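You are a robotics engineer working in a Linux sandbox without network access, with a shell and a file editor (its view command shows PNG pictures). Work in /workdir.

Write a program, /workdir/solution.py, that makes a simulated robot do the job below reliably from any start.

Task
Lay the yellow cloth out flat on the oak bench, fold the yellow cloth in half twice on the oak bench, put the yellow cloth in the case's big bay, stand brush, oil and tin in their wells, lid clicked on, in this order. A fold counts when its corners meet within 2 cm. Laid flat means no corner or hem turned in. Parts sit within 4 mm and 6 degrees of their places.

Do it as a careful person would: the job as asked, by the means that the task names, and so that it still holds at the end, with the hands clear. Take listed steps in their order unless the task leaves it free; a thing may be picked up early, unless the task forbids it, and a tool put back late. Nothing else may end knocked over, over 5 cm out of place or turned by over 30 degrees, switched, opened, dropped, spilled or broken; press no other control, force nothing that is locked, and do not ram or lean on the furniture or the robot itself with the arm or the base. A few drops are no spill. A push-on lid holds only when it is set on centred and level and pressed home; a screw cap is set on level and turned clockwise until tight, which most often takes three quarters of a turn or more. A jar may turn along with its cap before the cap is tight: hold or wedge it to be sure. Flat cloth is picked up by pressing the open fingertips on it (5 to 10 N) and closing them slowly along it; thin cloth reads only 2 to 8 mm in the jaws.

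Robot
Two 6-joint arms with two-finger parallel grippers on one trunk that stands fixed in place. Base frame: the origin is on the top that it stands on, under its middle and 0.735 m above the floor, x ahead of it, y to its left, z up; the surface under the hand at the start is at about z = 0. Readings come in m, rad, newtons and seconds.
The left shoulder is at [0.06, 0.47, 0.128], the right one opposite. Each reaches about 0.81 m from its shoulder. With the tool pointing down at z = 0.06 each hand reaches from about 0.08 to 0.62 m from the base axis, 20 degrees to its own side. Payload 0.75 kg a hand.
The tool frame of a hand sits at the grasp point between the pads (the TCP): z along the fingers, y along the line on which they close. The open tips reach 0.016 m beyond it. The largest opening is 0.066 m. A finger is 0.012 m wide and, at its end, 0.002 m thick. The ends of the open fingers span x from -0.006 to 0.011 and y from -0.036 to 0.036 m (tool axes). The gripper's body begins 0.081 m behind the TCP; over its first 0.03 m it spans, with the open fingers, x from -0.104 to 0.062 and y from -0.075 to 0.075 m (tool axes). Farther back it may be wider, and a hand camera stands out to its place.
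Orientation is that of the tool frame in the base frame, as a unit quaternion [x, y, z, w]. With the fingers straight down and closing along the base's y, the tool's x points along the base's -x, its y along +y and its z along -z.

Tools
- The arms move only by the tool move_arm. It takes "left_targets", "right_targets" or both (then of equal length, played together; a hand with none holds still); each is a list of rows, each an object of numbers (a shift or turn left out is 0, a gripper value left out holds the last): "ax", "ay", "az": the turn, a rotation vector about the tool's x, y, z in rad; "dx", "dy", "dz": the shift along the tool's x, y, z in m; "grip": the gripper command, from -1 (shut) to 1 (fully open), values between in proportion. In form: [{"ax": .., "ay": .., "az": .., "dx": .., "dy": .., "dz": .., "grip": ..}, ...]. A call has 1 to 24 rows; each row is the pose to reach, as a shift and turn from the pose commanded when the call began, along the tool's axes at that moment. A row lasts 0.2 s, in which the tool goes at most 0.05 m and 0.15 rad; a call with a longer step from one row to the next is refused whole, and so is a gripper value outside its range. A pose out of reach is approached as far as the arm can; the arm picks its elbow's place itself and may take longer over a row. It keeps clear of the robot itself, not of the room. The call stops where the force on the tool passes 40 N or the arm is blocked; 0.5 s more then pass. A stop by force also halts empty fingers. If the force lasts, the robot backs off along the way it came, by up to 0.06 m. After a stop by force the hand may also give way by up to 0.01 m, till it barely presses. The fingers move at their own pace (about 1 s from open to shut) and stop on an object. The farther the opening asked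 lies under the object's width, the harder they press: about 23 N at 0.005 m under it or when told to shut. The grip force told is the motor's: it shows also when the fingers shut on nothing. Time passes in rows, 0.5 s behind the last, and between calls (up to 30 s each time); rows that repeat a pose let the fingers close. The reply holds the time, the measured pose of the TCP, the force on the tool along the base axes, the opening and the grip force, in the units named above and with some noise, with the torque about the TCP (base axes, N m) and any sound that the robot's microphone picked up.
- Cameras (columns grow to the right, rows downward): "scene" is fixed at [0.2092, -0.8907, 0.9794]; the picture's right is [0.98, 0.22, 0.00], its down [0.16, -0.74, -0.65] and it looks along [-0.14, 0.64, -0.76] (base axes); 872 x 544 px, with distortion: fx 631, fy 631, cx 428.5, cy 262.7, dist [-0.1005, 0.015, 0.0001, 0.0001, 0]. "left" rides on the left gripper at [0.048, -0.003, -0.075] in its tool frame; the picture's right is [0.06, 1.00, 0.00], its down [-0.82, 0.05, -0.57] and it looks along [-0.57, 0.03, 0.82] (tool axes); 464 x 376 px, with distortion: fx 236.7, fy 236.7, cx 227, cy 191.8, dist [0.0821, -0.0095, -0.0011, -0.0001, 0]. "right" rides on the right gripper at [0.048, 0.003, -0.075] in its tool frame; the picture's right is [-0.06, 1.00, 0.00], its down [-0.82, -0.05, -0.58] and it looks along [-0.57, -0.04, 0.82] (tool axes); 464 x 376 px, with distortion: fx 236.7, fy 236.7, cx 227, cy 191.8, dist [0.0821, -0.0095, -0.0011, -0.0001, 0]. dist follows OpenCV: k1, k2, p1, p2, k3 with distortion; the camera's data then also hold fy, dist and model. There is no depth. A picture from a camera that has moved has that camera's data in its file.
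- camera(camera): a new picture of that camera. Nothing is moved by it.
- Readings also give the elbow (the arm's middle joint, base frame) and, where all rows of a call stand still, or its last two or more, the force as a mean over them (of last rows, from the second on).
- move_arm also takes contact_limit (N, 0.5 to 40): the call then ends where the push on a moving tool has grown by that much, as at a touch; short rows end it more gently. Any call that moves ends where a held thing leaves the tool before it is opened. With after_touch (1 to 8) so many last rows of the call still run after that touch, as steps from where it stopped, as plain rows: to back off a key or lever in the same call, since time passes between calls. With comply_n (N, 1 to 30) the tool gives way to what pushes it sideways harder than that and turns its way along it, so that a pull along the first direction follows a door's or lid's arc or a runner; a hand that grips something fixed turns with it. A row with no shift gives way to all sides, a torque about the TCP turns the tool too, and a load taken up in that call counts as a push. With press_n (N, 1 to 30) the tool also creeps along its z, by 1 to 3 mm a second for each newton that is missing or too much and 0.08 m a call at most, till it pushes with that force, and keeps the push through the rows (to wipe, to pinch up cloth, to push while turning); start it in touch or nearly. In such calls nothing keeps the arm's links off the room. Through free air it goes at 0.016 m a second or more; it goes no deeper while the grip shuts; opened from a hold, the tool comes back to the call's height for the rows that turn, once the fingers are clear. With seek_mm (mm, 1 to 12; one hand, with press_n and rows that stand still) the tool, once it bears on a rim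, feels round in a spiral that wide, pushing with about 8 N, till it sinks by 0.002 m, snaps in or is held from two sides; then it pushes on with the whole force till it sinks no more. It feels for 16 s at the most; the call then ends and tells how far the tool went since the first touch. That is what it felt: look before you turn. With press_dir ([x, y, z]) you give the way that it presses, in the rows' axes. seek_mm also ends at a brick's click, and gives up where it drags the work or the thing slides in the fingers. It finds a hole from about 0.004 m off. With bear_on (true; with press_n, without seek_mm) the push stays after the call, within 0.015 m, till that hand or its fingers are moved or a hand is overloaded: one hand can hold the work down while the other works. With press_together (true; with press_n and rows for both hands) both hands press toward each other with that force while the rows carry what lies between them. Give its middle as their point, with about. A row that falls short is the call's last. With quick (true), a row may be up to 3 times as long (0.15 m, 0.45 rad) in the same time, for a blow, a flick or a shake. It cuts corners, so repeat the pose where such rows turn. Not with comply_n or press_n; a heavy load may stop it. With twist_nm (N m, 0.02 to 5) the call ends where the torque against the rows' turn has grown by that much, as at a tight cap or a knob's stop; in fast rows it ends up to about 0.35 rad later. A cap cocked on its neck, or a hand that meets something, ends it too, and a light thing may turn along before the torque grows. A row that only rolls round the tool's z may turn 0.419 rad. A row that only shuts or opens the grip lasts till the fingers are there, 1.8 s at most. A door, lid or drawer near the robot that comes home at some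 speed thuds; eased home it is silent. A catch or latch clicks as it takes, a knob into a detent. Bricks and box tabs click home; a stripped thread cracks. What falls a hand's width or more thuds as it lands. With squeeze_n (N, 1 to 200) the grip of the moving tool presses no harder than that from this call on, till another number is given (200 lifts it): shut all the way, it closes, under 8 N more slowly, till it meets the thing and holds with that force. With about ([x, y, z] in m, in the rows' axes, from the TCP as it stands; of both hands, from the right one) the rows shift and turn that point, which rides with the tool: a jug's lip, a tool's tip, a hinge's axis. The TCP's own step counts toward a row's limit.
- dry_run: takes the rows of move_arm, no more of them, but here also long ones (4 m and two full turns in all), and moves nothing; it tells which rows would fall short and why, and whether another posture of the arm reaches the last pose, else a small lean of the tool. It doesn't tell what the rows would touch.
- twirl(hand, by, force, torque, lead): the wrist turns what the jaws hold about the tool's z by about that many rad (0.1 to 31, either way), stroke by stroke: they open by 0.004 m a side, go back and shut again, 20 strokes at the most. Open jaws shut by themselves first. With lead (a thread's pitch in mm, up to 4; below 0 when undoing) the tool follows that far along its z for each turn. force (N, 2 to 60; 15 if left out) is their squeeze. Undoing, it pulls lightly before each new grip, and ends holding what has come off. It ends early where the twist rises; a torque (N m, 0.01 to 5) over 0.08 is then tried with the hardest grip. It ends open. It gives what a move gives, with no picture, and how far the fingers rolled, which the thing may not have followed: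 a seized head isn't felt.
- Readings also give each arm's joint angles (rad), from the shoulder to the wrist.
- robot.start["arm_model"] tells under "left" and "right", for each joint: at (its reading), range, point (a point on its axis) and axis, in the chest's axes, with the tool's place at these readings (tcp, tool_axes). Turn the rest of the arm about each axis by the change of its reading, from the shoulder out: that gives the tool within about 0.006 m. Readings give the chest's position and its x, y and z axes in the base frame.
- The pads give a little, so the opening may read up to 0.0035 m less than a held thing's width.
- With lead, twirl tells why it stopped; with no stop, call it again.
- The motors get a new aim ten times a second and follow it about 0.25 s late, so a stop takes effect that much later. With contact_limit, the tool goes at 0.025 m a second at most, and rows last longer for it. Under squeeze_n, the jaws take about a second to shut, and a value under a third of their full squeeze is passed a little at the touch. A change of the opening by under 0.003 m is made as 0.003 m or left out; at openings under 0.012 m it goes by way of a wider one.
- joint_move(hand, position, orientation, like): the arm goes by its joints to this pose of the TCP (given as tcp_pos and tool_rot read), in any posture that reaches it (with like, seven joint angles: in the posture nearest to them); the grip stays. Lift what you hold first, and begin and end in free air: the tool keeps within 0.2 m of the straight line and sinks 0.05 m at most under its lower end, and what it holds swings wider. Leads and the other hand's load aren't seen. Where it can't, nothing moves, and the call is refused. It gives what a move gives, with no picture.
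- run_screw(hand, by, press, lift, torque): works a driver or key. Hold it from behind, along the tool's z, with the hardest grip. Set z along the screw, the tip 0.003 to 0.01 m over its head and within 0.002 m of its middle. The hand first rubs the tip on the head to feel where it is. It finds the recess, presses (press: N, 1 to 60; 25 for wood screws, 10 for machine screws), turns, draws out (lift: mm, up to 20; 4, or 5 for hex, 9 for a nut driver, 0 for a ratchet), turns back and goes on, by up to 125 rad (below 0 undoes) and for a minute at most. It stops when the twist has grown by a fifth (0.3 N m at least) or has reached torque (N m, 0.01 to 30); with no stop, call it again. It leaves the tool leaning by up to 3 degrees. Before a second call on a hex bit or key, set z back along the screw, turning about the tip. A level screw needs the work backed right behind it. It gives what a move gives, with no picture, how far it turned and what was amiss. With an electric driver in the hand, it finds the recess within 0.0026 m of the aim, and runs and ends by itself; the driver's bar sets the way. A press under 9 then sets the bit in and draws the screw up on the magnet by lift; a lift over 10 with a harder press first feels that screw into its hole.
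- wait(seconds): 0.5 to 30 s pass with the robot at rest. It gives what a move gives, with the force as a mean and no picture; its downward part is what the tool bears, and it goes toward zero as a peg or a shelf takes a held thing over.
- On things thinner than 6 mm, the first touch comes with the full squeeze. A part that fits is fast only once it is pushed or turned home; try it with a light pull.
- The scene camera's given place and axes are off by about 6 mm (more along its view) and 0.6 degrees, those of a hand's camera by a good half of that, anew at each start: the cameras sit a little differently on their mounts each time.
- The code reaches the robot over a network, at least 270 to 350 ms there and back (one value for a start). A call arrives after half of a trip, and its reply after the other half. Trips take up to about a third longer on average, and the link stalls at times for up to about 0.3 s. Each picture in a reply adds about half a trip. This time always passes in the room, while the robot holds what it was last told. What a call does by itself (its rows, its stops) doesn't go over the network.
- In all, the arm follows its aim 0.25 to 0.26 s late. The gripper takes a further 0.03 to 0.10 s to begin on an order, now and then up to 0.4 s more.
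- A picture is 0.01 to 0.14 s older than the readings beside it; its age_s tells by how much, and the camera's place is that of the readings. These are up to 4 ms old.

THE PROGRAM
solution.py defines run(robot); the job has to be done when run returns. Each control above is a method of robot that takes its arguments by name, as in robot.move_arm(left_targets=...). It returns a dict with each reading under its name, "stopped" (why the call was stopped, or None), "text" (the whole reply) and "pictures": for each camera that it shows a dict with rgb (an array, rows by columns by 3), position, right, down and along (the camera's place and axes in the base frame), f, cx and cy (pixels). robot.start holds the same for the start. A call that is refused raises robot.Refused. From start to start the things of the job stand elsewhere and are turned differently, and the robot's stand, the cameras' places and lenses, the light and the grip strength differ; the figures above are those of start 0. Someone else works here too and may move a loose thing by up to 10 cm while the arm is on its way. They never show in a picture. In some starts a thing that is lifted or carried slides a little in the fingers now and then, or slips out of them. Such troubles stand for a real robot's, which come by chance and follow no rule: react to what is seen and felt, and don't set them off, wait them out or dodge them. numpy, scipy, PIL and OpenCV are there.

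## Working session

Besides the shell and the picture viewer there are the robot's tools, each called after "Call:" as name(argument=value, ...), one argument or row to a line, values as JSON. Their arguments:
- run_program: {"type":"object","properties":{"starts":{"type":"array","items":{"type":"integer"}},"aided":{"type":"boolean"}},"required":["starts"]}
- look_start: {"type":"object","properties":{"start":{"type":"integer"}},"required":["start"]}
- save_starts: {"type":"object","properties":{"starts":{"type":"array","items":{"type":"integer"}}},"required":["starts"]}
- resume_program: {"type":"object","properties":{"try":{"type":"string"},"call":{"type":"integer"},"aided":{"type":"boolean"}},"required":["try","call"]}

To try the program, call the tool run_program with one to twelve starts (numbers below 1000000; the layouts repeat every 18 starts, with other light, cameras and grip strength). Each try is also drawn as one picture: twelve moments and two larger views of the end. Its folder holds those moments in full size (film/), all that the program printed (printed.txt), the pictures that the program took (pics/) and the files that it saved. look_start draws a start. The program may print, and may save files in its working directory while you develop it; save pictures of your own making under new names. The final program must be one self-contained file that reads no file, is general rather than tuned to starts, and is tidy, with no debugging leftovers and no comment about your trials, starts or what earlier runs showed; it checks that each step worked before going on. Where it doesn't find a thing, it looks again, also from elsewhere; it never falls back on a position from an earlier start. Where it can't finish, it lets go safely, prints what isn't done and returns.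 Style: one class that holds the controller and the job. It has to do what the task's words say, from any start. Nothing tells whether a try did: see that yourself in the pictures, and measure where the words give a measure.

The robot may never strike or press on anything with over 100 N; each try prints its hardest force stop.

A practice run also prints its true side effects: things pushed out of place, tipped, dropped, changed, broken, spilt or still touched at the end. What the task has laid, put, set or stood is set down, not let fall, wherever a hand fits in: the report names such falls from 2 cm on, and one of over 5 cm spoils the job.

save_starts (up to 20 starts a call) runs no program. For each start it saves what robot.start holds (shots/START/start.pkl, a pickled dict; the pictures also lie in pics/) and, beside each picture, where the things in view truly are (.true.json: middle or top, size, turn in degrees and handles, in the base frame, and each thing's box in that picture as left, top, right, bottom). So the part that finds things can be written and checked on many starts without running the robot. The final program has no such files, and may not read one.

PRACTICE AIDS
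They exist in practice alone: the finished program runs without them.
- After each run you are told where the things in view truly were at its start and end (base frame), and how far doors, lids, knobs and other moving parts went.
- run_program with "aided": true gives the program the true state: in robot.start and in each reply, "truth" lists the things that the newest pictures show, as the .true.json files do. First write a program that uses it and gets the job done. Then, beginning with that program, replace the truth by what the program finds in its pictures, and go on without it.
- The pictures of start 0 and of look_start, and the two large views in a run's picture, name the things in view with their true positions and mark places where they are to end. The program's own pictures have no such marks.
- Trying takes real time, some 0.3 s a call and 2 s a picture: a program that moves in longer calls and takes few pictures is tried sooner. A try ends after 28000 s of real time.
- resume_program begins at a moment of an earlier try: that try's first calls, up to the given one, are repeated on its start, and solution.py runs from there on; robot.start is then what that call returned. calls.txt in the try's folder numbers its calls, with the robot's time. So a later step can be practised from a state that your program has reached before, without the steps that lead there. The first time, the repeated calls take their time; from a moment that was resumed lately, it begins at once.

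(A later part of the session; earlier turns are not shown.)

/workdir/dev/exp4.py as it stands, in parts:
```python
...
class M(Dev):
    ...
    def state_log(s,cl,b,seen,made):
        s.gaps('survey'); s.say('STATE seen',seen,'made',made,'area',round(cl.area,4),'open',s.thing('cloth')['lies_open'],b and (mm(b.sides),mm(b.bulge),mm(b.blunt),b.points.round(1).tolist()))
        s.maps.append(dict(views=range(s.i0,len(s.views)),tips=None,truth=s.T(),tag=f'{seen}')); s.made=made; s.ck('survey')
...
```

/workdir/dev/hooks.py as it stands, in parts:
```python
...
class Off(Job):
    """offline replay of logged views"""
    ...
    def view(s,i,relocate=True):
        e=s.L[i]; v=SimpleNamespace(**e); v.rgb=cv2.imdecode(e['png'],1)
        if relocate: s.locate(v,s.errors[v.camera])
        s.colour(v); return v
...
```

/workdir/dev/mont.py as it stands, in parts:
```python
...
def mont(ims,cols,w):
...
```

Call:
run_program(
  starts=[2,3,4,7,13,14,15,20,21,22],
  aided=true,
)

```text
start 2: the program ran to its end; ended at 808 s after 385 calls; force stops 0; side effects: none; picture: runs/040_start2/film.png
truly, at the start (base frame, m): yellow cloth middle [0.191, 0.071, 0.016], its own corners [[0.175, 0.096, 0.001], [0.123, 0.018, 0.001], [0.254, -0.007, 0.001], [0.268, 0.199, 0.002]], 30% lying open; case's big bay top [0.287, -0.29, 0.005], turned -90.0 degrees; small wax tin middle [0.169, 0.306, 0.013], turned -39.0 degrees; small oil bottle middle [0.013, 0.286, 0.04], turned 151.0 degrees; round polish brush middle [0.383, 0.238, 0.032], turned 80.0 degrees; small wax tin lid middle [0.306, 0.433, 0.006], turned -13.0 degrees; small carton of corners middle [0.59, -0.481, 0.025], turned -86.0 degrees; small carton of zip pulls middle [0.59,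 -0.403, 0.029], turned -90.0 degrees; small carton of sliders middle [0.59, -0.325, 0.033], turned -93.0 degrees; small carton of clasps middle [0.59, 0.409, 0.029], turned -93.0 degrees; small carton of toggles middle [0.59, 0.331, 0.025], turned -85.0 degrees; small carton of strap ends middle [0.59, 0.487, 0.033], turned -91.0 degrees; care case middle [0.24, -0.29, 0.016], turned -90.0 degrees; small carton of key rings middle [0.59, 0.565, 0.025], turned -86.0 degrees
truly, at the end (base frame, m): yellow cloth middle [0.356, 0.06, 0.003], its own corners [[0.497, -0.097, 0.001], [0.198, -0.084, 0.001], [0.215, 0.225, 0.001], [0.495, 0.185, 0.001]], 92% lying open; oak bench top [0.225, 0.035, 0.0], turned -90.0 degrees; case's big bay top [0.287, -0.29, 0.005], turned -90.0 degrees; small wax tin middle [0.169, 0.306, 0.013], turned -39.0 degrees; small oil bottle middle [0.013, 0.286, 0.04], turned 151.0 degrees; round polish brush middle [0.389, 0.245, 0.032], turned 83.0 degrees; small wax tin lid middle [0.306, 0.433, 0.006], turned -13.0 degrees; small carton of toggles middle [0.59, 0.331, 0.025], turned -85.0 degrees; small carton of clasps middle [0.59, 0.409, 0.029], turned -93.0 degrees; small carton of sliders middle [0.59, -0.325, 0.033], turned -93.0 degrees; care case middle [0.24, -0.29, 0.016], turned -90.0 degrees; small carton of strap ends middle [0.59, 0.487, 0.033], turned -91.0 degrees; small carton of zip pulls middle [0.59, -0.403, 0.029], turned -90.0 degrees; small carton of key rings middle [0.59, 0.565, 0.025], turned -86.0 degrees; small carton of corners middle [0.59, -0.481, 0.025], turned -86.0 degrees
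Traceback (most recent call last):
  File "/workdir/dev/hooks.py", line 62, in launch
    try: s.work()
         ~~~~~~^^
  File "solution.py", line 6, in work
    box=s.fold_cloth()
  File "/workdir/dev/job.py", line 1310, in fold_cloth
    raise Unfinished("the cloth could not be laid flat and folded")
job.Unfinished: the cloth could not be laid flat and folded

start 3: the program ran to its end; ended at 723 s after 340 calls; force stops 0; side effects: none; picture: runs/040_start3/film.png
truly, at the start (base frame, m): yellow cloth middle [0.19, 0.047, 0.019], its own corners [[0.139, 0.078, 0.001], [0.138, -0.014, 0.001], [0.257, 0.028, 0.001], [0.238, 0.2, 0.001]], 28% lying open; oak bench top [0.225, 0.035, 0.0], turned -90.0 degrees; case's big bay top [0.287, -0.29, 0.005], turned -90.0 degrees; small wax tin middle [0.013, 0.24, 0.013], turned -141.0 degrees; small oil bottle middle [0.24, 0.362, 0.04], turned -108.0 degrees; round polish brush middle [0.26, 0.246, 0.032], turned 51.0 degrees; small wax tin lid middle [0.233, 0.436, 0.006], turned -157.0 degrees; small carton of corners middle [0.59, -0.481, 0.025], turned -86.0 degrees; small carton of zip pulls middle [0.59, -0.403, 0.029], turned -90.0 degrees; small carton of sliders middle [0.59, -0.325, 0.033], turned -93.0 degrees; care case middle [0.24, -0.29, 0.016], turned -90.0 degrees; small carton of toggles middle [0.59, 0.331, 0.025], turned -85.0 degrees; small carton of clasps middle [0.59, 0.409, 0.029], turned -93.0 degrees; small carton of strap ends middle [0.59, 0.487, 0.033], turned -91.0 degrees; small carton of key rings middle [0.59, 0.565, 0.025], turned -86.0 degrees
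truly, at the end (base frame, m): yellow cloth middle [0.188, 0.022, 0.004], its own corners [[0.358, 0.11, 0.01], [0.204, -0.123, 0.001], [0.228, -0.076, 0.005], [0.147, 0.206, 0.01]], 60% lying open; oak bench top [0.225, 0.035, 0.0], turned -90.0 degrees; case's big bay top [0.287, -0.29, 0.005], turned -90.0 degrees; small wax tin middle [0.013, 0.24, 0.013], turned -141.0 degrees; small oil bottle middle [0.24, 0.362, 0.04], turned -108.0 degrees; round polish brush middle [0.26, 0.246, 0.032], turned 51.0 degrees; small wax tin lid middle [0.233, 0.436, 0.006], turned -157.0 degrees; care case middle [0.24, -0.29, 0.016], turned -90.0 degrees
Traceback (most recent call last):
  File "/workdir/dev/hooks.py", line 62, in launch
    try: s.work()
         ~~~~~~^^
  File "solution.py", line 6, in work
    box=s.fold_cloth()
  File "/workdir/dev/job.py", line 1310, in fold_cloth
    raise Unfinished("the cloth could not be laid flat and folded")
job.Unfinished: the cloth could not be laid flat and folded

start 4: the program ran to its end; ended at 789 s after 368 calls; force stops 0; side effects: none; picture: runs/040_start4/film.png
truly, at the start (base frame, m): yellow cloth middle [0.21, 0.066, 0.022], its own corners [[0.178, 0.1, 0.001], [0.143, -0.011, 0.001], [0.245, 0.009, 0.001], [0.289, 0.169, 0.001]], 26% lying open; oak bench top [0.225, 0.035, 0.0], turned -90.0 degrees; case's big bay top [0.287, -0.29, 0.005], turned -90.0 degrees; small wax tin middle [0.179, 0.327, 0.013], turned 1.0 degrees; small oil bottle middle [0.396, 0.329, 0.04], turned -97.0 degrees; round polish brush middle [0.12, 0.235, 0.032], turned 133.0 degrees; small wax tin lid middle [0.021, 0.256, 0.006], turned -70.0 degrees; small carton of corners middle [0.59, -0.481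, 0.025], turned -86.0 degrees; small carton of zip pulls middle [0.59, -0.403, 0.029], turned -90.0 degrees; small carton of sliders middle [0.59, -0.325, 0.033], turned -93.0 degrees; care case middle [0.24, -0.29, 0.016], turned -90.0 degrees; small carton of toggles middle [0.59, 0.331, 0.025], turned -85.0 degrees
truly, at the end (base frame, m): yellow cloth middle [0.217, 0.03, 0.006], its own corners [[0.144, 0.118, 0.015], [0.403, 0.062, 0.001], [0.243, 0.008, 0.001], [0.182, -0.001, 0.001]], 57% lying open; oak bench top [0.225, 0.035, 0.0], turned -90.0 degrees; case's big bay top [0.287, -0.29, 0.005], turned -90.0 degrees; small wax tin middle [0.179, 0.327, 0.013], turned 1.0 degrees; small oil bottle middle [0.396, 0.329, 0.04], turned -97.0 degrees; round polish brush middle [0.105, 0.234, 0.032], turned 138.0 degrees; small wax tin lid middle [0.021, 0.256, 0.006], turned -70.0 degrees; care case middle [0.24, -0.29, 0.016], turned -90.0 degrees
Traceback (most recent call last):
  File "/workdir/dev/hooks.py", line 62, in launch
    try: s.work()
         ~~~~~~^^
  File "solution.py", line 6, in work
    box=s.fold_cloth()
  File "/workdir/dev/job.py", line 1310, in fold_cloth
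    raise Unfinished("the cloth could not be laid flat and folded")
job.Unfinished: the cloth could not be laid flat and folded

start 7: the program ran to its end; ended at 711 s after 325 calls; force stops 0; side effects: none; picture: runs/040_start7/film.png
truly, at the start (base frame, m): yellow cloth middle [0.212, 0.015, 0.014], its own corners [[0.174, 0.025, 0.001], [0.156, -0.068, 0.001], [0.34, -0.016, 0.001], [0.203, 0.177, 0.001]], 37% lying open; oak bench top [0.225, 0.035, 0.0], turned -90.0 degrees; case's big bay top [0.287, -0.29, 0.005], turned -90.0 degrees; small wax tin middle [0.245, 0.31, 0.013], turned -106.0 degrees; small oil bottle middle [0.242, 0.413, 0.04], turned 41.0 degrees; round polish brush middle [0.06, 0.328, 0.032], turned -37.0 degrees; small wax tin lid middle [0.359, 0.243, 0.006], turned 74.0 degrees; small carton of corners middle [0.59, -0.481, 0.025], turned -86.0 degrees; small carton of zip pulls middle [0.59, -0.403, 0.029], turned -90.0 degrees; small carton of sliders middle [0.59, -0.325, 0.033], turned -93.0 degrees; care case middle [0.24, -0.29, 0.016], turned -90.0 degrees; small carton of toggles middle [0.59, 0.331, 0.025], turned -85.0 degrees
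truly, at the end (base frame, m): yellow cloth middle [0.22, 0.044, 0.003], its own corners [[0.187, -0.11, 0.001], [0.193, 0.182, 0.011], [0.364, 0.192, 0.008], [0.331, -0.11, 0.012]], 74% lying open; oak bench top [0.225, 0.035, 0.0], turned -90.0 degrees; case's big bay top [0.287, -0.29, 0.005], turned -90.0 degrees; small wax tin middle [0.245, 0.31, 0.013], turned -106.0 degrees; small oil bottle middle [0.242, 0.413, 0.04], turned 41.0 degrees; round polish brush middle [0.06, 0.328, 0.032], turned -37.0 degrees; small wax tin lid middle [0.359, 0.243, 0.006], turned 74.0 degrees; care case middle [0.24, -0.29, 0.016], turned -90.0 degrees
Traceback (most recent call last):
  File "/workdir/dev/hooks.py", line 62, in launch
    try: s.work()
         ~~~~~~^^
  File "solution.py", line 6, in work
    box=s.fold_cloth()
  File "/workdir/dev/job.py", line 1310, in fold_cloth
    raise Unfinished("the cloth could not be laid flat and folded")
job.Unfinished: the cloth could not be laid flat and folded

start 13: the program ran to its end; ended at 843 s after 371 calls; force stops 0; side effects: none; picture: runs/040_start13/film.png
truly, at the start (base frame, m): yellow cloth middle [0.238, 0.033, 0.016], its own corners [[0.206, 0.069, 0.001], [0.161, -0.026, 0.001], [0.299, -0.038, 0.001], [0.265, 0.174, 0.002]], 30% lying open; oak bench top [0.225, 0.035, 0.0], turned -90.0 degrees; small wax tin middle [-0.005, 0.255, 0.013], turned 74.0 degrees; small oil bottle middle [0.24, 0.317, 0.04], turned -78.0 degrees; round polish brush middle [0.412, 0.261, 0.032], turned -137.0 degrees; small wax tin lid middle [0.277, 0.457, 0.006], turned 69.0 degrees; small carton of corners middle [0.59, -0.481, 0.025], turned -86.0 degrees; small carton of zip pulls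 middle [0.59, -0.403, 0.029], turned -90.0 degrees; small carton of sliders middle [0.59, -0.325, 0.033], turned -93.0 degrees; care case middle [0.24, -0.29, 0.016], turned -90.0 degrees; small carton of toggles middle [0.59, 0.331, 0.025], turned -85.0 degrees; small carton of clasps middle [0.59, 0.409, 0.029], turned -93.0 degrees
truly, at the end (base frame, m): yellow cloth middle [0.348, -0.207, 0.018], its own corners [[0.452, -0.312, 0.001], [0.347, -0.041, 0.007], [0.356, -0.045, 0.003], [0.454, -0.313, 0.006]], 39% lying open; oak bench top [0.225, 0.035, 0.0], turned -90.0 degrees; case's big bay top [0.287, -0.29, 0.005], turned -90.0 degrees; small wax tin middle [-0.005, 0.255, 0.013], turned 74.0 degrees; small oil bottle middle [0.24, 0.317, 0.04], turned -78.0 degrees; round polish brush middle [0.412, 0.261, 0.032], turned -137.0 degrees; small wax tin lid middle [0.277, 0.457, 0.006], turned 69.0 degrees; small carton of strap ends middle [0.59, 0.487, 0.033], turned -91.0 degrees; small carton of clasps middle [0.59, 0.409, 0.029], turned -93.0 degrees; small carton of key rings middle [0.59, 0.565, 0.025], turned -86.0 degrees; small carton of sliders middle [0.59, -0.325, 0.033], turned -93.0 degrees; small carton of toggles middle [0.59, 0.331, 0.025], turned -85.0 degrees; small carton of zip pulls middle [0.59, -0.403, 0.029], turned -90.0 degrees; small carton of corners middle [0.59, -0.481, 0.025], turned -86.0 degrees; care case middle [0.24, -0.29, 0.016], turned -90.0 degrees

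start 14: the program ran to its end; ended at 789 s after 363 calls; force stops 0; side effects: none; picture: runs/040_start14/film.png
truly, at the start (base frame, m): yellow cloth middle [0.25, 0.006, 0.016], its own corners [[0.222, 0.043, 0.001], [0.184, -0.024, 0.001], [0.31, -0.057, 0.001], [0.319, 0.133, 0.002]], 30% lying open; oak bench top [0.225, 0.035, 0.0], turned -90.0 degrees; case's big bay top [0.287, -0.29, 0.005], turned -90.0 degrees; small wax tin middle [0.15, 0.326, 0.013], turned -158.0 degrees; small oil bottle middle [0.229, 0.303, 0.04], turned -89.0 degrees; round polish brush middle [0.45, 0.31, 0.032], turned 25.0 degrees; small wax tin lid middle [0.22, 0.422, 0.006], turned -60.0 degrees; small carton of corners middle [0.59, -0.481, 0.025], turned -86.0 degrees; small carton of zip pulls middle [0.59, -0.403, 0.029], turned -90.0 degrees; small carton of sliders middle [0.59, -0.325, 0.033], turned -93.0 degrees; care case middle [0.24, -0.29, 0.016], turned -90.0 degrees; small carton of toggles middle [0.59, 0.331, 0.025], turned -85.0 degrees; small carton of clasps middle [0.59, 0.409, 0.029], turned -93.0 degrees
truly, at the end (base frame, m): yellow cloth middle [0.278, 0.061, 0.002], its own corners [[0.345, 0.216, 0.007], [0.345, 0.21, 0.001], [0.358, -0.091, 0.006], [0.357, -0.088, 0.012]], 51% lying open; oak bench top [0.225, 0.035, 0.0], turned -90.0 degrees; case's big bay top [0.287, -0.29, 0.005], turned -90.0 degrees; small wax tin middle [0.15, 0.326, 0.013], turned -158.0 degrees; small oil bottle middle [0.229, 0.303, 0.04], turned -89.0 degrees; round polish brush middle [0.45, 0.31, 0.032], turned 25.0 degrees; small wax tin lid middle [0.22, 0.422, 0.006], turned -60.0 degrees; care case middle [0.24, -0.29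, 0.016], turned -90.0 degrees; small carton of toggles middle [0.59, 0.331, 0.025], turned -85.0 degrees; small carton of clasps middle [0.59, 0.409, 0.029], turned -93.0 degrees; small carton of sliders middle [0.59, -0.325, 0.033], turned -93.0 degrees; small carton of strap ends middle [0.59, 0.487, 0.033], turned -91.0 degrees; small carton of zip pulls middle [0.59, -0.403, 0.029], turned -90.0 degrees; small carton of key rings middle [0.59, 0.565, 0.025], turned -86.0 degrees
Traceback (most recent call last):
  File "/workdir/dev/hooks.py", line 62, in launch
    try: s.work()
         ~~~~~~^^
  File "solution.py", line 6, in work
    box=s.fold_cloth()
  File "/workdir/dev/job.py", line 1310, in fold_cloth
    raise Unfinished("the cloth could not be laid flat and folded")
job.Unfinished: the cloth could not be laid flat and folded

start 15: the program ran to its end; ended at 374 s after 175 calls; force stops 0; side effects: none; picture: runs/040_start15/film.png
truly, at the start (base frame, m): yellow cloth middle [0.221, 0.058, 0.013], its own corners [[0.186, 0.065, 0.001], [0.171, -0.03, 0.001], [0.294, -0.008, 0.001], [0.244, 0.217, 0.001]], 34% lying open; oak bench top [0.225, 0.035, 0.0], turned -90.0 degrees; case's big bay top [0.287, -0.29, 0.005], turned -90.0 degrees; small wax tin middle [0.024, 0.211, 0.013], turned -126.0 degrees; small oil bottle middle [0.14, 0.307, 0.04], turned 14.0 degrees; round polish brush middle [0.306, 0.376, 0.032], turned -52.0 degrees; small wax tin lid middle [0.407, 0.239, 0.006], turned 48.0 degrees; small carton of corners middle [0.59, -0.481, 0.025], turned -86.0 degrees; small carton of zip pulls middle [0.59, -0.403, 0.029], turned -90.0 degrees; small carton of toggles middle [0.59, 0.331, 0.025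], turned -85.0 degrees; small carton of sliders middle [0.59, -0.325, 0.033], turned -93.0 degrees; small carton of clasps middle [0.59, 0.409, 0.029], turned -93.0 degrees; small carton of strap ends middle [0.59, 0.487, 0.033], turned -91.0 degrees; care case middle [0.24, -0.29, 0.016], turned -90.0 degrees; small carton of key rings middle [0.59, 0.565, 0.025], turned -86.0 degrees
truly, at the end (base frame, m): yellow cloth middle [0.322, -0.28, 0.011], its own corners [[0.396, -0.26, 0.045], [0.393, -0.262, 0.031], [0.38, -0.261, 0.048], [0.395, -0.251, 0.034]], 24% lying open; oak bench top [0.225, 0.035, 0.0], turned -90.0 degrees; case's big bay top [0.287, -0.29, 0.005], turned -90.0 degrees; small wax tin middle [0.024, 0.211, 0.013], turned -126.0 degrees; small oil bottle middle [0.14, 0.307, 0.04], turned 14.0 degrees; round polish brush middle [0.306, 0.376, 0.032], turned -52.0 degrees; small wax tin lid middle [0.407, 0.239, 0.006], turned 48.0 degrees; small carton of strap ends middle [0.59, 0.487, 0.033], turned -91.0 degrees; small carton of clasps middle [0.59, 0.409, 0.029], turned -93.0 degrees; small carton of key rings middle [0.59, 0.565, 0.025], turned -86.0 degrees; care case middle [0.24, -0.29, 0.016], turned -90.0 degrees; small carton of toggles middle [0.59, 0.331, 0.025], turned -85.0 degrees; small carton of sliders middle [0.59, -0.325, 0.033], turned -93.0 degrees; small carton of zip pulls middle [0.59, -0.403, 0.029], turned -90.0 degrees; small carton of corners middle [0.59, -0.481, 0.025], turned -86.0 degrees

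start 20: the program ran to its end; ended at 363 s after 169 calls; force stops 0; side effects: none; picture: runs/040_start20/film.png
truly, at the start (base frame, m): yellow cloth middle [0.191, 0.071, 0.016], its own corners [[0.175, 0.096, 0.001], [0.123, 0.018, 0.001], [0.254, -0.007, 0.001], [0.268, 0.199, 0.002]], 30% lying open; oak bench top [0.225, 0.035, 0.0], turned -90.0 degrees; case's big bay top [0.287, -0.29, 0.005], turned -90.0 degrees; small wax tin middle [0.169, 0.306, 0.013], turned -39.0 degrees; small oil bottle middle [0.013, 0.286, 0.04], turned 151.0 degrees; round polish brush middle [0.383, 0.238, 0.032], turned 80.0 degrees; small wax tin lid middle [0.306, 0.433, 0.006], turned -13.0 degrees; small carton of corners middle [0.59, -0.481, 0.025], turned -86.0 degrees; small carton of zip pulls middle [0.59, -0.403, 0.029], turned -90.0 degrees; small carton of toggles middle [0.59, 0.331, 0.025], turned -85.0 degrees; small carton of clasps middle [0.59, 0.409, 0.029], turned -93.0 degrees; small carton of sliders middle [0.59, -0.325, 0.033], turned -93.0 degrees; small carton of strap ends middle [0.59, 0.487, 0.033], turned -91.0 degrees; care case middle [0.24, -0.29, 0.016], turned -90.0 degrees; small carton of key rings middle [0.59, 0.565, 0.025], turned -86.0 degrees
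truly, at the end (base frame, m): yellow cloth middle [0.31, -0.3, 0.009], its own corners [[0.393, -0.275, 0.041], [0.258, -0.324, 0.009], [0.394, -0.267, 0.027], [0.395, -0.27, 0.037]], 25% lying open; oak bench top [0.225, 0.035, 0.0], turned -90.0 degrees; case's big bay top [0.287, -0.29, 0.005], turned -90.0 degrees; small wax tin middle [0.169, 0.306, 0.013], turned -39.0 degrees; small oil bottle middle [0.013, 0.286, 0.04], turned 151.0 degrees; round polish brush middle [0.383, 0.238, 0.032], turned 80.0 degrees; small wax tin lid middle [0.306, 0.433, 0.006], turned -13.0 degrees; small carton of strap ends middle [0.59, 0.487, 0.033], turned -91.0 degrees; small carton of clasps middle [0.59, 0.409, 0.029], turned -93.0 degrees; small carton of key rings middle [0.59, 0.565, 0.025], turned -86.0 degrees; care case middle [0.24, -0.29, 0.016], turned -90.0 degrees; small carton of toggles middle [0.59, 0.331, 0.025], turned -85.0 degrees; small carton of sliders middle [0.59, -0.325, 0.033], turned -93.0 degrees; small carton of zip pulls middle [0.59, -0.403, 0.029], turned -90.0 degrees; small carton of corners middle [0.59, -0.481, 0.025], turned -86.0 degrees

start 21: the program ran to its end; ended at 896 s after 414 calls; force stops 0; side effects: none; picture: runs/040_start21/film.png
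truly, at the start (base frame, m): yellow cloth middle [0.19, 0.047, 0.019], its own corners [[0.139, 0.078, 0.001], [0.138, -0.014, 0.001], [0.257, 0.028, 0.001], [0.238, 0.2, 0.001]], 28% lying open; oak bench top [0.225, 0.035, 0.0], turned -90.0 degrees; case's big bay top [0.287, -0.29, 0.005], turned -90.0 degrees; small wax tin middle [0.013, 0.24, 0.013], turned -141.0 degrees; small oil bottle middle [0.24, 0.362, 0.04], turned -108.0 degrees; round polish brush middle [0.26, 0.246, 0.032], turned 51.0 degrees; small wax tin lid middle [0.233, 0.436, 0.006], turned -157.0 degrees; small carton of corners middle [0.59, -0.481, 0.025], turned -86.0 degrees; small carton of zip pulls middle [0.59, -0.403, 0.029], turned -90.0 degrees; small carton of sliders middle [0.59, -0.325, 0.033], turned -93.0 degrees; care case middle [0.24, -0.29, 0.016], turned -90.0 degrees; small carton of toggles middle [0.59, 0.331, 0.025], turned -85.0 degrees; small carton of clasps middle [0.59, 0.409, 0.029], turned -93.0 degrees; small carton of strap ends middle [0.59, 0.487, 0.033], turned -91.0 degrees
truly, at the end (base frame, m): yellow cloth middle [0.18, 0.036, 0.008], its own corners [[0.092, 0.188, 0.008], [0.127, -0.097, 0.015], [0.123, -0.112, 0.006], [0.289, 0.105, 0.001]], 44% lying open; oak bench top [0.225, 0.035, 0.0], turned -90.0 degrees; case's big bay top [0.287, -0.29, 0.005], turned -90.0 degrees; small wax tin middle [0.013, 0.24, 0.013], turned -141.0 degrees; small oil bottle middle [0.24, 0.362, 0.04], turned -108.0 degrees; round polish brush middle [0.26, 0.246, 0.032], turned 51.0 degrees; small wax tin lid middle [0.233, 0.436, 0.006], turned -157.0 degrees; care case middle [0.24, -0.29, 0.016], turned -90.0 degrees
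Traceback (most recent call last):
  File "/workdir/dev/hooks.py", line 62, in launch
    try: s.work()
         ~~~~~~^^
  File "solution.py", line 6, in work
    box=s.fold_cloth()
  File "/workdir/dev/job.py", line 1310, in fold_cloth
    raise Unfinished("the cloth could not be laid flat and folded")
job.Unfinished: the cloth could not be laid flat and folded

start 22: the program ran to its end; ended at 508 s after 242 calls; force stops 0; side effects: none; picture: runs/040_start22/film.png
truly, at the start (base frame, m): yellow cloth middle [0.21, 0.066, 0.022], its own corners [[0.178, 0.1, 0.001], [0.143, -0.011, 0.001], [0.245, 0.009, 0.001], [0.289, 0.169, 0.001]], 26% lying open; oak bench top [0.225, 0.035, 0.0], turned -90.0 degrees; case's big bay top [0.287, -0.29, 0.005], turned -90.0 degrees; small wax tin middle [0.179, 0.327, 0.013], turned 1.0 degrees; small oil bottle middle [0.396, 0.329, 0.04], turned -97.0 degrees; round polish brush middle [0.12, 0.235, 0.032], turned 133.0 degrees; small wax tin lid middle [0.021, 0.256, 0.006], turned -70.0 degrees; small carton of corners middle [0.59, -0.481, 0.025], turned -86.0 degrees; small carton of zip pulls middle [0.59, -0.403, 0.029], turned -90.0 degrees; small carton of sliders middle [0.59, -0.325, 0.033], turned -93.0 degrees; care case middle [0.24, -0.29, 0.016], turned -90.0 degrees
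truly, at the end (base frame, m): yellow cloth middle [0.32, -0.284, 0.011], its own corners [[0.394, -0.281, 0.036], [0.395, -0.248, 0.031], [0.391, -0.253, 0.049], [0.395, -0.247, 0.044]], 24% lying open; oak bench top [0.225, 0.035, 0.0], turned -90.0 degrees; case's big bay top [0.287, -0.29, 0.005], turned -90.0 degrees; small wax tin middle [0.179, 0.327, 0.013], turned 1.0 degrees; small oil bottle middle [0.396, 0.329, 0.04], turned -97.0 degrees; round polish brush middle [0.109, 0.234, 0.032], turned 141.0 degrees; small wax tin lid middle [0.021, 0.256, 0.006], turned -70.0 degrees; small carton of clasps middle [0.59, 0.409, 0.029], turned -93.0 degrees; care case middle [0.24, -0.29, 0.016], turned -90.0 degrees; small carton of key rings middle [0.59, 0.565, 0.025], turned -86.0 degrees; small carton of toggles middle [0.59, 0.331, 0.025], turned -85.0 degrees; small carton of sliders middle [0.59, -0.325, 0.033], turned -93.0 degrees; small carton of zip pulls middle [0.59, -0.403, 0.029], turned -90.0 degrees; small carton of corners middle [0.59, -0.481, 0.025], turned -86.0 degrees
```

```bash
cd /workdir; for k in 2 3 4 7 13 14 15 20 21 22; do echo "== $k"; grep -E "STATE|GAPS survey" runs/040_start$k/log.txt | sed -E 's/^\[([0-9]+) t=[0-9]+ rt=[0-9]+\]/\1/; s/STATE seen//; s/None/-/g; s/made //; s/area 0.0/a/; s/open 0\./o/; s/, /,/g' | awk '/GAPS/{g=$4; next}{print $0, ($2!="-"&&$2!="0")||($3!="-"&&$3!="0")?g:""}' | cut -c1-150; done
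```

```text
== 2
7  - - a273 o3 ([130,158,184,240],32,[15,0,4,41],[2.9,2.0,3.0,1.9]) 
45  - - a724 o72 ([326,230,235,321],15,[15,10,17,14],[1.8,1.9,2.8,1.9]) 
97  0 - a955 o95 ([313,302,306,315],6,[5,4,0,7],[2.0,1.9,2.0,2.1]) 
130  - 1 a477 o51 ([154,319,153,312],17,[19,5,9,6],[1.9,2.3,2.5,1.9]) [(0,1,16),(2,3,13)]
157  - - a445 o46 ([141,337,161,305],33,[32,20,34,17],[2.8,2.0,2.3,2.8]) 
190  - - a356 o39 ([146,385,113,253],37,[25,11,7,1],[3.1,2.4,2.6,2.7]) 
229  - - a762 o76 ([326,315,216,297],41,[6,25,12,52],[2.0,2.5,2.7,0.3]) 
272  - - a887 o9 ([314,307,298,285],30,[40,7,4,2],[3.0,2.0,2.1,1.9]) 
325  0 - a971 o97 ([312,315,306,315],5,[1,6,0,14],[2.0,2.2,1.9,2.5]) 
366  - 0 a681 o7 ([314,216,313,218],12,[2,1,4,9],[1.9,2.6,2.2,1.5]) 
== 3
9  - - a258 o28 ([121,112,229,276],25,[5,7,1,54],[2.4,2.4,2.4,1.9]) 
18  - - a259 o28 ([121,132,207,256],24,[2,6,8,39],[2.3,2.2,2.5,1.9]) 
59  - - a44 o44 ([240,291,67,323],21,[24,3,0,9],[2.3,2.2,2.4,2.5]) 
91  - - a6 o6 ([329,96,379,317],19,[0,30,12,41],[1.9,2.0,2.9,2.5]) 
146  0 - a961 o96 ([309,316,307,310],6,[6,0,6,3],[1.9,1.8,2.1,2.0]) 
179  - 1 a465 o5 ([307,153,304,152],15,[7,7,5,3],[2.1,1.8,2.4,2.2]) [(0,3,18),(1,2,13)]
207  - - a406 o42 ([299,159,312,116],24,[10,33,4,6],[2.3,2.6,1.9,2.0]) 
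252  1 - a458 o46 ([144,314,150,322],9,[14,12,8,10],[1.9,2.8,2.1,2.2]) [(0,3,17),(1,2,18)]
281  - - a448 o47 ([148,306,157,318],30,[40,16,9,15],[2.5,2.8,2.1,2.5]) 
311  - - a473 o49 ([289,63,304,275],28,[2,1,4,23],[1.9,2.3,2.4,2.3]) 
== 4
7  - - a229 o26 ([113,229,118,202],32,[4,4,41,4],[2.9,1.7,2.8,2.0]) 
45  - - a428 o46 ([169,326,289,228],19,[4,33,14,14],[3.0,2.1,1.9,2.1]) 
83  - - a713 o72 ([190,268,313,325],23,[17,1,11,9],[2.7,2.1,2.7,1.9]) 
125  - - a794 o8 ([263,269,289,313],15,[13,1,26,8],[1.8,1.8,3.0,2.3]) 
154  - - a863 o86 ([307,300,317,253],12,[1,8,3,5],[2.2,1.7,2.2,1.9]) 
198  0 - a994 open 1.0 ([319,310,321,313],10,[2,11,4,3],[1.8,1.8,1.8,2.3]) 
231  - 1 a468 o5 ([152,311,154,316],26,[13,3,30,3],[1.6,2.0,2.1,2.0]) [(0,3,43),(1,2,29)]
261  - - a409 o43 ([126,341,138,305],18,[11,16,8,17],[2.6,2.3,1.8,2.0]) 
300  - - a982 o97 ([315,322,309,313],14,[4,8,5,24],[2.1,2.4,2.0,3.0]) 
332  - - a341 o36 ([369,20,321,222],21,[27,41,23,13],[2.5,2.5,2.6,1.8]) 
== 7
9  - - a352 o37 ([99,181,303,312],30,[6,1,1,105],[2.1,2.2,2.2,3.2]) 
54  0 - a982 o99 ([308,315,317,313],3,[3,4,3,2],[1.8,2.1,2.1,1.7]) 
87  1 1 a48 o5 ([317,146,314,160],5,[6,0,9,2],[1.8,1.9,2.3,1.8]) [(0,3,14),(1,2,7)]
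106  1 1 a48 o5 ([314,149,315,159],13,[5,0,18,2],[2.0,2.0,2.5,1.9]) [(0,3,14),(1,2,6)]
145  - 1 a392 o41 ([170,238,173,216],14,[7,5,10,3],[2.1,2.2,1.9,1.8]) [(0,3,66),(1,2,5)]
176  - - a607 o61 ([202,320,201,296],11,[9,4,16,24],[2.1,1.6,2.1,3.0]) 
206  - - a681 o68 ([321,225,310,214],16,[4,8,28,7],[2.0,2.5,3.0,2.2]) 
234  - - a705 o71 ([324,239,310,211],7,[6,9,12,6],[2.2,2.1,2.4,2.1]) 
266  - - a711 o72 ([328,239,308,214],8,[3,8,8,5],[2.0,2.3,2.2,2.0]) 
300  - - a693 o71 ([327,228,307,215],13,[5,9,21,1],[2.0,1.9,2.7,1.8]) 
== 13
10  - - a276 o3 ([140,275,151,169],36,[5,21,55,3],[2.8,3.1,3.0,2.0]) 
46  - - a368 o4 ([262,267,339,663],54,[265,3,8,50],[2.8,2.3,2.0,3.0]) 
87  0 - a972 o98 ([313,315,309,311],3,[3,4,4,3],[2.2,2.0,2.0,2.0]) 
120  1 1 a473 o5 ([313,140,324,159],4,[5,1,8,13],[2.0,2.0,2.5,2.5]) [(0,1,15),(2,3,13)]
161  - 1 a445 o47 ([177,255,217,216],12,[21,16,9,5],[3.2,2.5,1.6,2.5]) [(0,1,70),(0,2,103)]
198  - - a794 o81 ([282,302,325,257],28,[18,40,9,52],[2.4,2.9,2.4,3.0]) 
247  - - a928 o94 ([316,321,307,282],17,[6,5,12,17],[1.6,1.9,2.2,1.8]) 
296  0 - a975 o97 ([319,316,304,310],6,[5,5,6,5],[2.0,1.8,2.2,2.2]) 
329  1 1 a489 o51 ([315,155,318,155],4,[4,4,5,7],[1.9,1.9,2.1,2.0]) [(0,3,16),(1,2,9)]
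354  2 2 a238 o25 ([154,157,157,153],4,[5,1,9,8],[2.0,1.7,2.4,2.0]) [(0,1,10),(0,2,11),(0,3,11),(1,2,10),(1,3,20),(2,3,17)]
371  - - a362 o39 ([220,132,294,175],18,[1,10,1,7],[3.1,2.3,1.9,1.9]) 
== 14
10  - - a285 o3 ([111,219,170,205],31,[11,0,30,10],[3.1,2.7,2.7,1.9]) 
54  - - a951 o96 ([316,298,315,310],15,[2,11,9,1],[1.8,1.9,1.9,2.0]) 
91  0 - a984 o99 ([317,313,315,311],4,[3,4,8,0],[1.9,2.0,2.2,2.0]) 
124  1 1 a475 o48 ([316,141,316,161],6,[8,3,4,4],[1.9,1.8,2.2,2.0]) [(0,3,9),(1,2,16)]
151  - 1 a28 o3 ([31,281,173,357],36,[6,2,18,38],[2.3,2.2,3.1,2.9]) [(0,3,39),(1,3,93)]
177  - - a381 o41 ([267,244,247,99],28,[10,14,3,42],[2.7,2.5,2.0,2.7]) 
205  - - a679 o7 ([250,259,220,319],46,[16,6,2,11],[1.9,1.8,2.1,2.3]) 
250  - - a813 o83 ([244,309,278,314],5,[5,0,1,5],[2.1,1.9,1.8,2.2]) 
285  - - a802 o82 ([314,276,312,237],10,[5,4,3,5],[3.0,2.3,2.1,2.0]) 
336  0 - a962 o97 ([313,312,303,314],4,[4,3,8,6],[2.2,2.1,2.1,2.0]) 
== 15
7  - - a32 o34 ([136,215,185,228],26,[1,14,22,23],[2.8,3.2,2.7,1.8]) 
45  - - a409 o44 ([374,259,106,176],57,[3,41,3,7],[2.0,2.2,2.4,3.1]) 
100  0 - a96 o96 ([312,306,309,313],5,[1,3,4,3],[1.8,1.9,2.3,2.2]) 
136  1 1 a484 o5 ([152,325,154,314],4,[6,5,10,2],[2.0,2.2,2.4,1.9]) [(0,3,12),(1,2,16)]
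162  2 2 a24 o26 ([151,158,157,155],5,[3,3,3,8],[2.0,1.9,2.0,2.1]) [(0,1,14),(0,2,21),(0,3,8),(1,2,16),(1,3,9),(2,3,18)]
175  - - a233 o24 ([157,152,160,160],23,[2,15,31,8],[1.9,2.3,2.6,2.0]) 
== 20
7  - - a277 o3 ([132,159,183,238],32,[16,0,6,36],[2.9,2.0,2.9,1.9]) 
44  - - a739 o75 ([332,258,227,318],28,[11,18,28,12],[1.9,1.8,2.9,1.9]) 
96  0 - a953 o96 ([311,296,309,319],3,[3,5,0,5],[2.1,1.8,2.0,1.9]) 
129  1 1 a484 o51 ([316,144,329,158],8,[9,0,9,9],[1.9,1.9,2.2,2.1]) [(0,1,19),(2,3,19)]
157  2 2 a242 o26 ([158,159,156,153],4,[5,4,6,8],[2.5,2.0,2.0,2.0]) [(0,2,14),(0,3,14),(2,3,26)]
169  - - a244 o25 ([157,154,164,160],9,[3,9,21,5],[2.0,2.2,2.9,2.0]) 
== 21
44  - - a267 o28 ([121,132,211,263],24,[5,5,8,41],[2.2,2.5,2.2,1.9]) 
81  - - a561 o58 ([261,227,272,207],21,[39,7,10,1],[3.0,2.2,2.3,2.5]) 
115  - - a875 o88 ([296,296,305,309],24,[38,30,12,9],[3.0,2.9,1.7,2.0]) 
166  - - a931 o94 ([309,301,316,306],17,[34,11,10,10],[3.1,2.0,2.3,2.5]) 
203  - - a965 o98 ([316,308,309,316],15,[2,8,23,6],[1.7,2.3,2.3,2.1]) 
239  - - a965 o97 ([313,309,313,312],15,[4,8,22,4],[2.0,2.4,2.4,2.1]) 
275  0 - a968 o98 ([314,315,309,309],5,[6,2,7,7],[2.1,1.6,2.4,2.1]) 
311  1 1 a481 o5 ([148,315,159,317],7,[3,3,10,9],[1.9,2.0,2.7,1.9]) [(0,3,8),(1,2,10)]
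352  - 1 a341 o36 ([156,298,137,222],27,[19,45,1,8],[2.8,2.5,1.8,2.0]) [(0,3,53),(1,2,37)]
387  - - a315 o33 ([74,385,179,269],33,[0,48,41,33],[2.3,2.6,2.4,2.2]) 
== 22
47  - - a226 o26 ([101,218,126,207],36,[6,7,48,3],[3.0,1.2,3.0,2.0]) 
84  - - a498 o53 ([85,324,320,279],19,[1,11,26,15],[3.1,3.0,1.9,1.4]) 
135  - - a897 o9 ([307,269,315,321],21,[3,0,29,9],[1.7,1.9,2.9,1.9]) 
171  0 - a96 o96 ([310,301,314,315],8,[1,0,12,4],[1.9,2.0,2.0,2.2]) 
204  1 1 a484 o51 ([154,319,154,312],7,[5,2,2,8],[1.9,2.0,1.8,2.0]) [(0,1,18),(2,3,18)]
229  2 2 a252 o26 ([161,155,167,156],8,[3,1,10,12],[1.9,2.1,1.9,2.0]) [(0,1,21),(0,2,23),(0,3,28),(1,2,11),(1,3,12),(2,3,6)]
242  - - a245 o24 ([162,169,151,154],11,[5,16,19,2],[2.0,2.1,2.4,1.8]) 
```

```bash
cd /workdir && cat > dev/foldlog.py <<'E'
import sys,re,ast,numpy as np
def parse(run):
    out=[]
    for l in open(f'/workdir/runs/{run}/log.txt'):
        m=re.match(r'\[(\d+) t=\d+ rt=\d+\] (.*)',l)
        if m: out.append((int(m.group(1)),m.group(2)))
    return out
if __name__=='__main__':
  for k in sys.argv[2].split(','):
    run=f'{sys.argv[1]}_start{k}'; L=parse(run); made=None
    for i,(n,t) in enumerate(L):
        if t.startswith('STATE'): st=t.split(); made=st[2]
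        if t.startswith('CLOTH'):
            tag=t.split()[1]; C=np.array(ast.literal_eval(re.search(r'\[\[.*\]\]',t).group(0)))
            if tag=='hang':
                top=np.argsort(-C[:,2])[:2]; top=top[np.argsort(-C[top,1])]
                if made=='0':
                    bot=[j for j in range(4) if j not in top]; bot.sort(key=lambda j:-C[j,1]); s=f'{k}@{n} '
            if made=='0' and tag in('half','down','ironed','folded'):
                if tag=='half': s+=f'half {C[bot,:2].tolist()} '; B=C[bot]
                else: s+=f"{tag[0]} {(C[top]-C[bot])[:,:2].tolist()} "
                if tag=='folded': print((s+f' botmoved {(C[bot]-B)[:,:2].tolist()} z {C[top,2].tolist()}').replace(', ',','))
E
python3 dev/foldlog.py 040 2,3,4,7,13,14,15,20,21,22
```

```text
2@109 half [[334,210],[323,-98]] d [[-24,-9],[-22,34]] i [[-9,7],[1,14]] i [[-9,7],[2,14]] f [[-10,7],[3,14]]  botmoved [[-1,2],[-2,-1]] z [6,9]
3@158 half [[343,233],[345,-69]] d [[-31,-10],[-35,17]] i [[-13,9],[8,10]] i [[-11,11],[8,9]] f [[-9,9],[8,10]]  botmoved [[1,0],[3,0]] z [14,14]
4@210 half [[301,178],[327,-99]] d [[-23,25],[-36,28]] i [[1,43],[-23,18]] i [[3,42],[-20,21]] f [[2,42],[-20,21]]  botmoved [[2,-1],[0,0]] z [11,1]
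7@66 half [[336,220],[333,-84]] d [[-31,-3],[-27,22]] i [[-4,9],[1,7]] i [[-4,9],[2,7]] f [[-5,7],[2,7]]  botmoved [[-2,1],[-3,-1]] z [13,1]
13@99 half [[330,245],[351,-63]] d [[-24,-13],[-39,17]] i [[-10,4],[-1,12]] i [[-10,5],[3,13]] f [[-11,4],[4,14]]  botmoved [[0,1],[-1,-1]] z [8,6]
13@308 half [[328,246],[357,-59]] d [[-27,-14],[-24,22]] i [[-10,-3],[-6,15]] i [[-9,-3],[-3,12]] f [[-8,-2],[-4,13]]  botmoved [[7,8],[-6,1]] z [4,11]
14@103 half [[335,220],[330,-88]] d [[-25,-7],[-37,28]] i [[-4,3],[-26,7]] i [[-3,4],[-23,6]] f [[-3,3],[-15,6]]  botmoved [[-2,1],[5,0]] z [10,2]
14@348 half [[344,210],[359,-87]] d [[-23,-11],[-30,10]] i [[0,6],[0,4]] i [[0,6],[0,3]] f [[0,6],[-1,3]]  botmoved [[1,0],[-1,-4]] z [7,12]
15@112 half [[334,214],[332,-90]] d [[-28,-7],[-29,24]] i [[-6,8],[-3,12]] i [[-4,9],[-3,10]] f [[-6,6],[-3,10]]  botmoved [[0,1],[-3,-1]] z [15,14]
20@108 half [[329,241],[337,-69]] d [[-22,-13],[-25,28]] i [[-13,11],[1,15]] i [[-13,13],[5,17]] f [[-13,12],[6,18]]  botmoved [[3,0],[-3,0]] z [8,4]
21@287 half [[338,215],[332,-85]] d [[-28,-4],[-27,19]] i [[-6,6],[-9,7]] i [[-4,8],[-8,7]] f [[-5,7],[-8,7]]  botmoved [[-1,2],[-2,0]] z [1,2]
22@183 half [[341,213],[340,-90]] d [[-36,4],[-28,28]] i [[-6,15],[-4,14]] i [[-5,15],[0,12]] f [[-6,15],[-1,13]]  botmoved [[0,2],[-2,1]] z [9,14]
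```

```bash
cd /workdir && python3 - <<'E'
import sys; sys.path.insert(0,'dev')
from maps import *
ims=[]
for k,js in ((2,[3,9]),(3,[5]),(4,[6]),(7,[2,3,4]),(13,[3,4]),(14,[3,4]),(20,[3]),(21,[7,8]),(22,[4,5])):
    o=Off(f'040_start{k}')
    for j in js:
        m=o.maps[j]; V=[o.view(i) for i in m['views']]; im,f=top(o,V,(0.1,0.46),(-0.15,0.27),0.005)
        for c in m['truth']: cv2.circle(im,f(c),4,(255,0,0),1)
        ims.append((im,f'{k}:{j}'))
cv2.imwrite('tmp/a.png',mont(ims,4,420))
E
```

```text
(no output)
```

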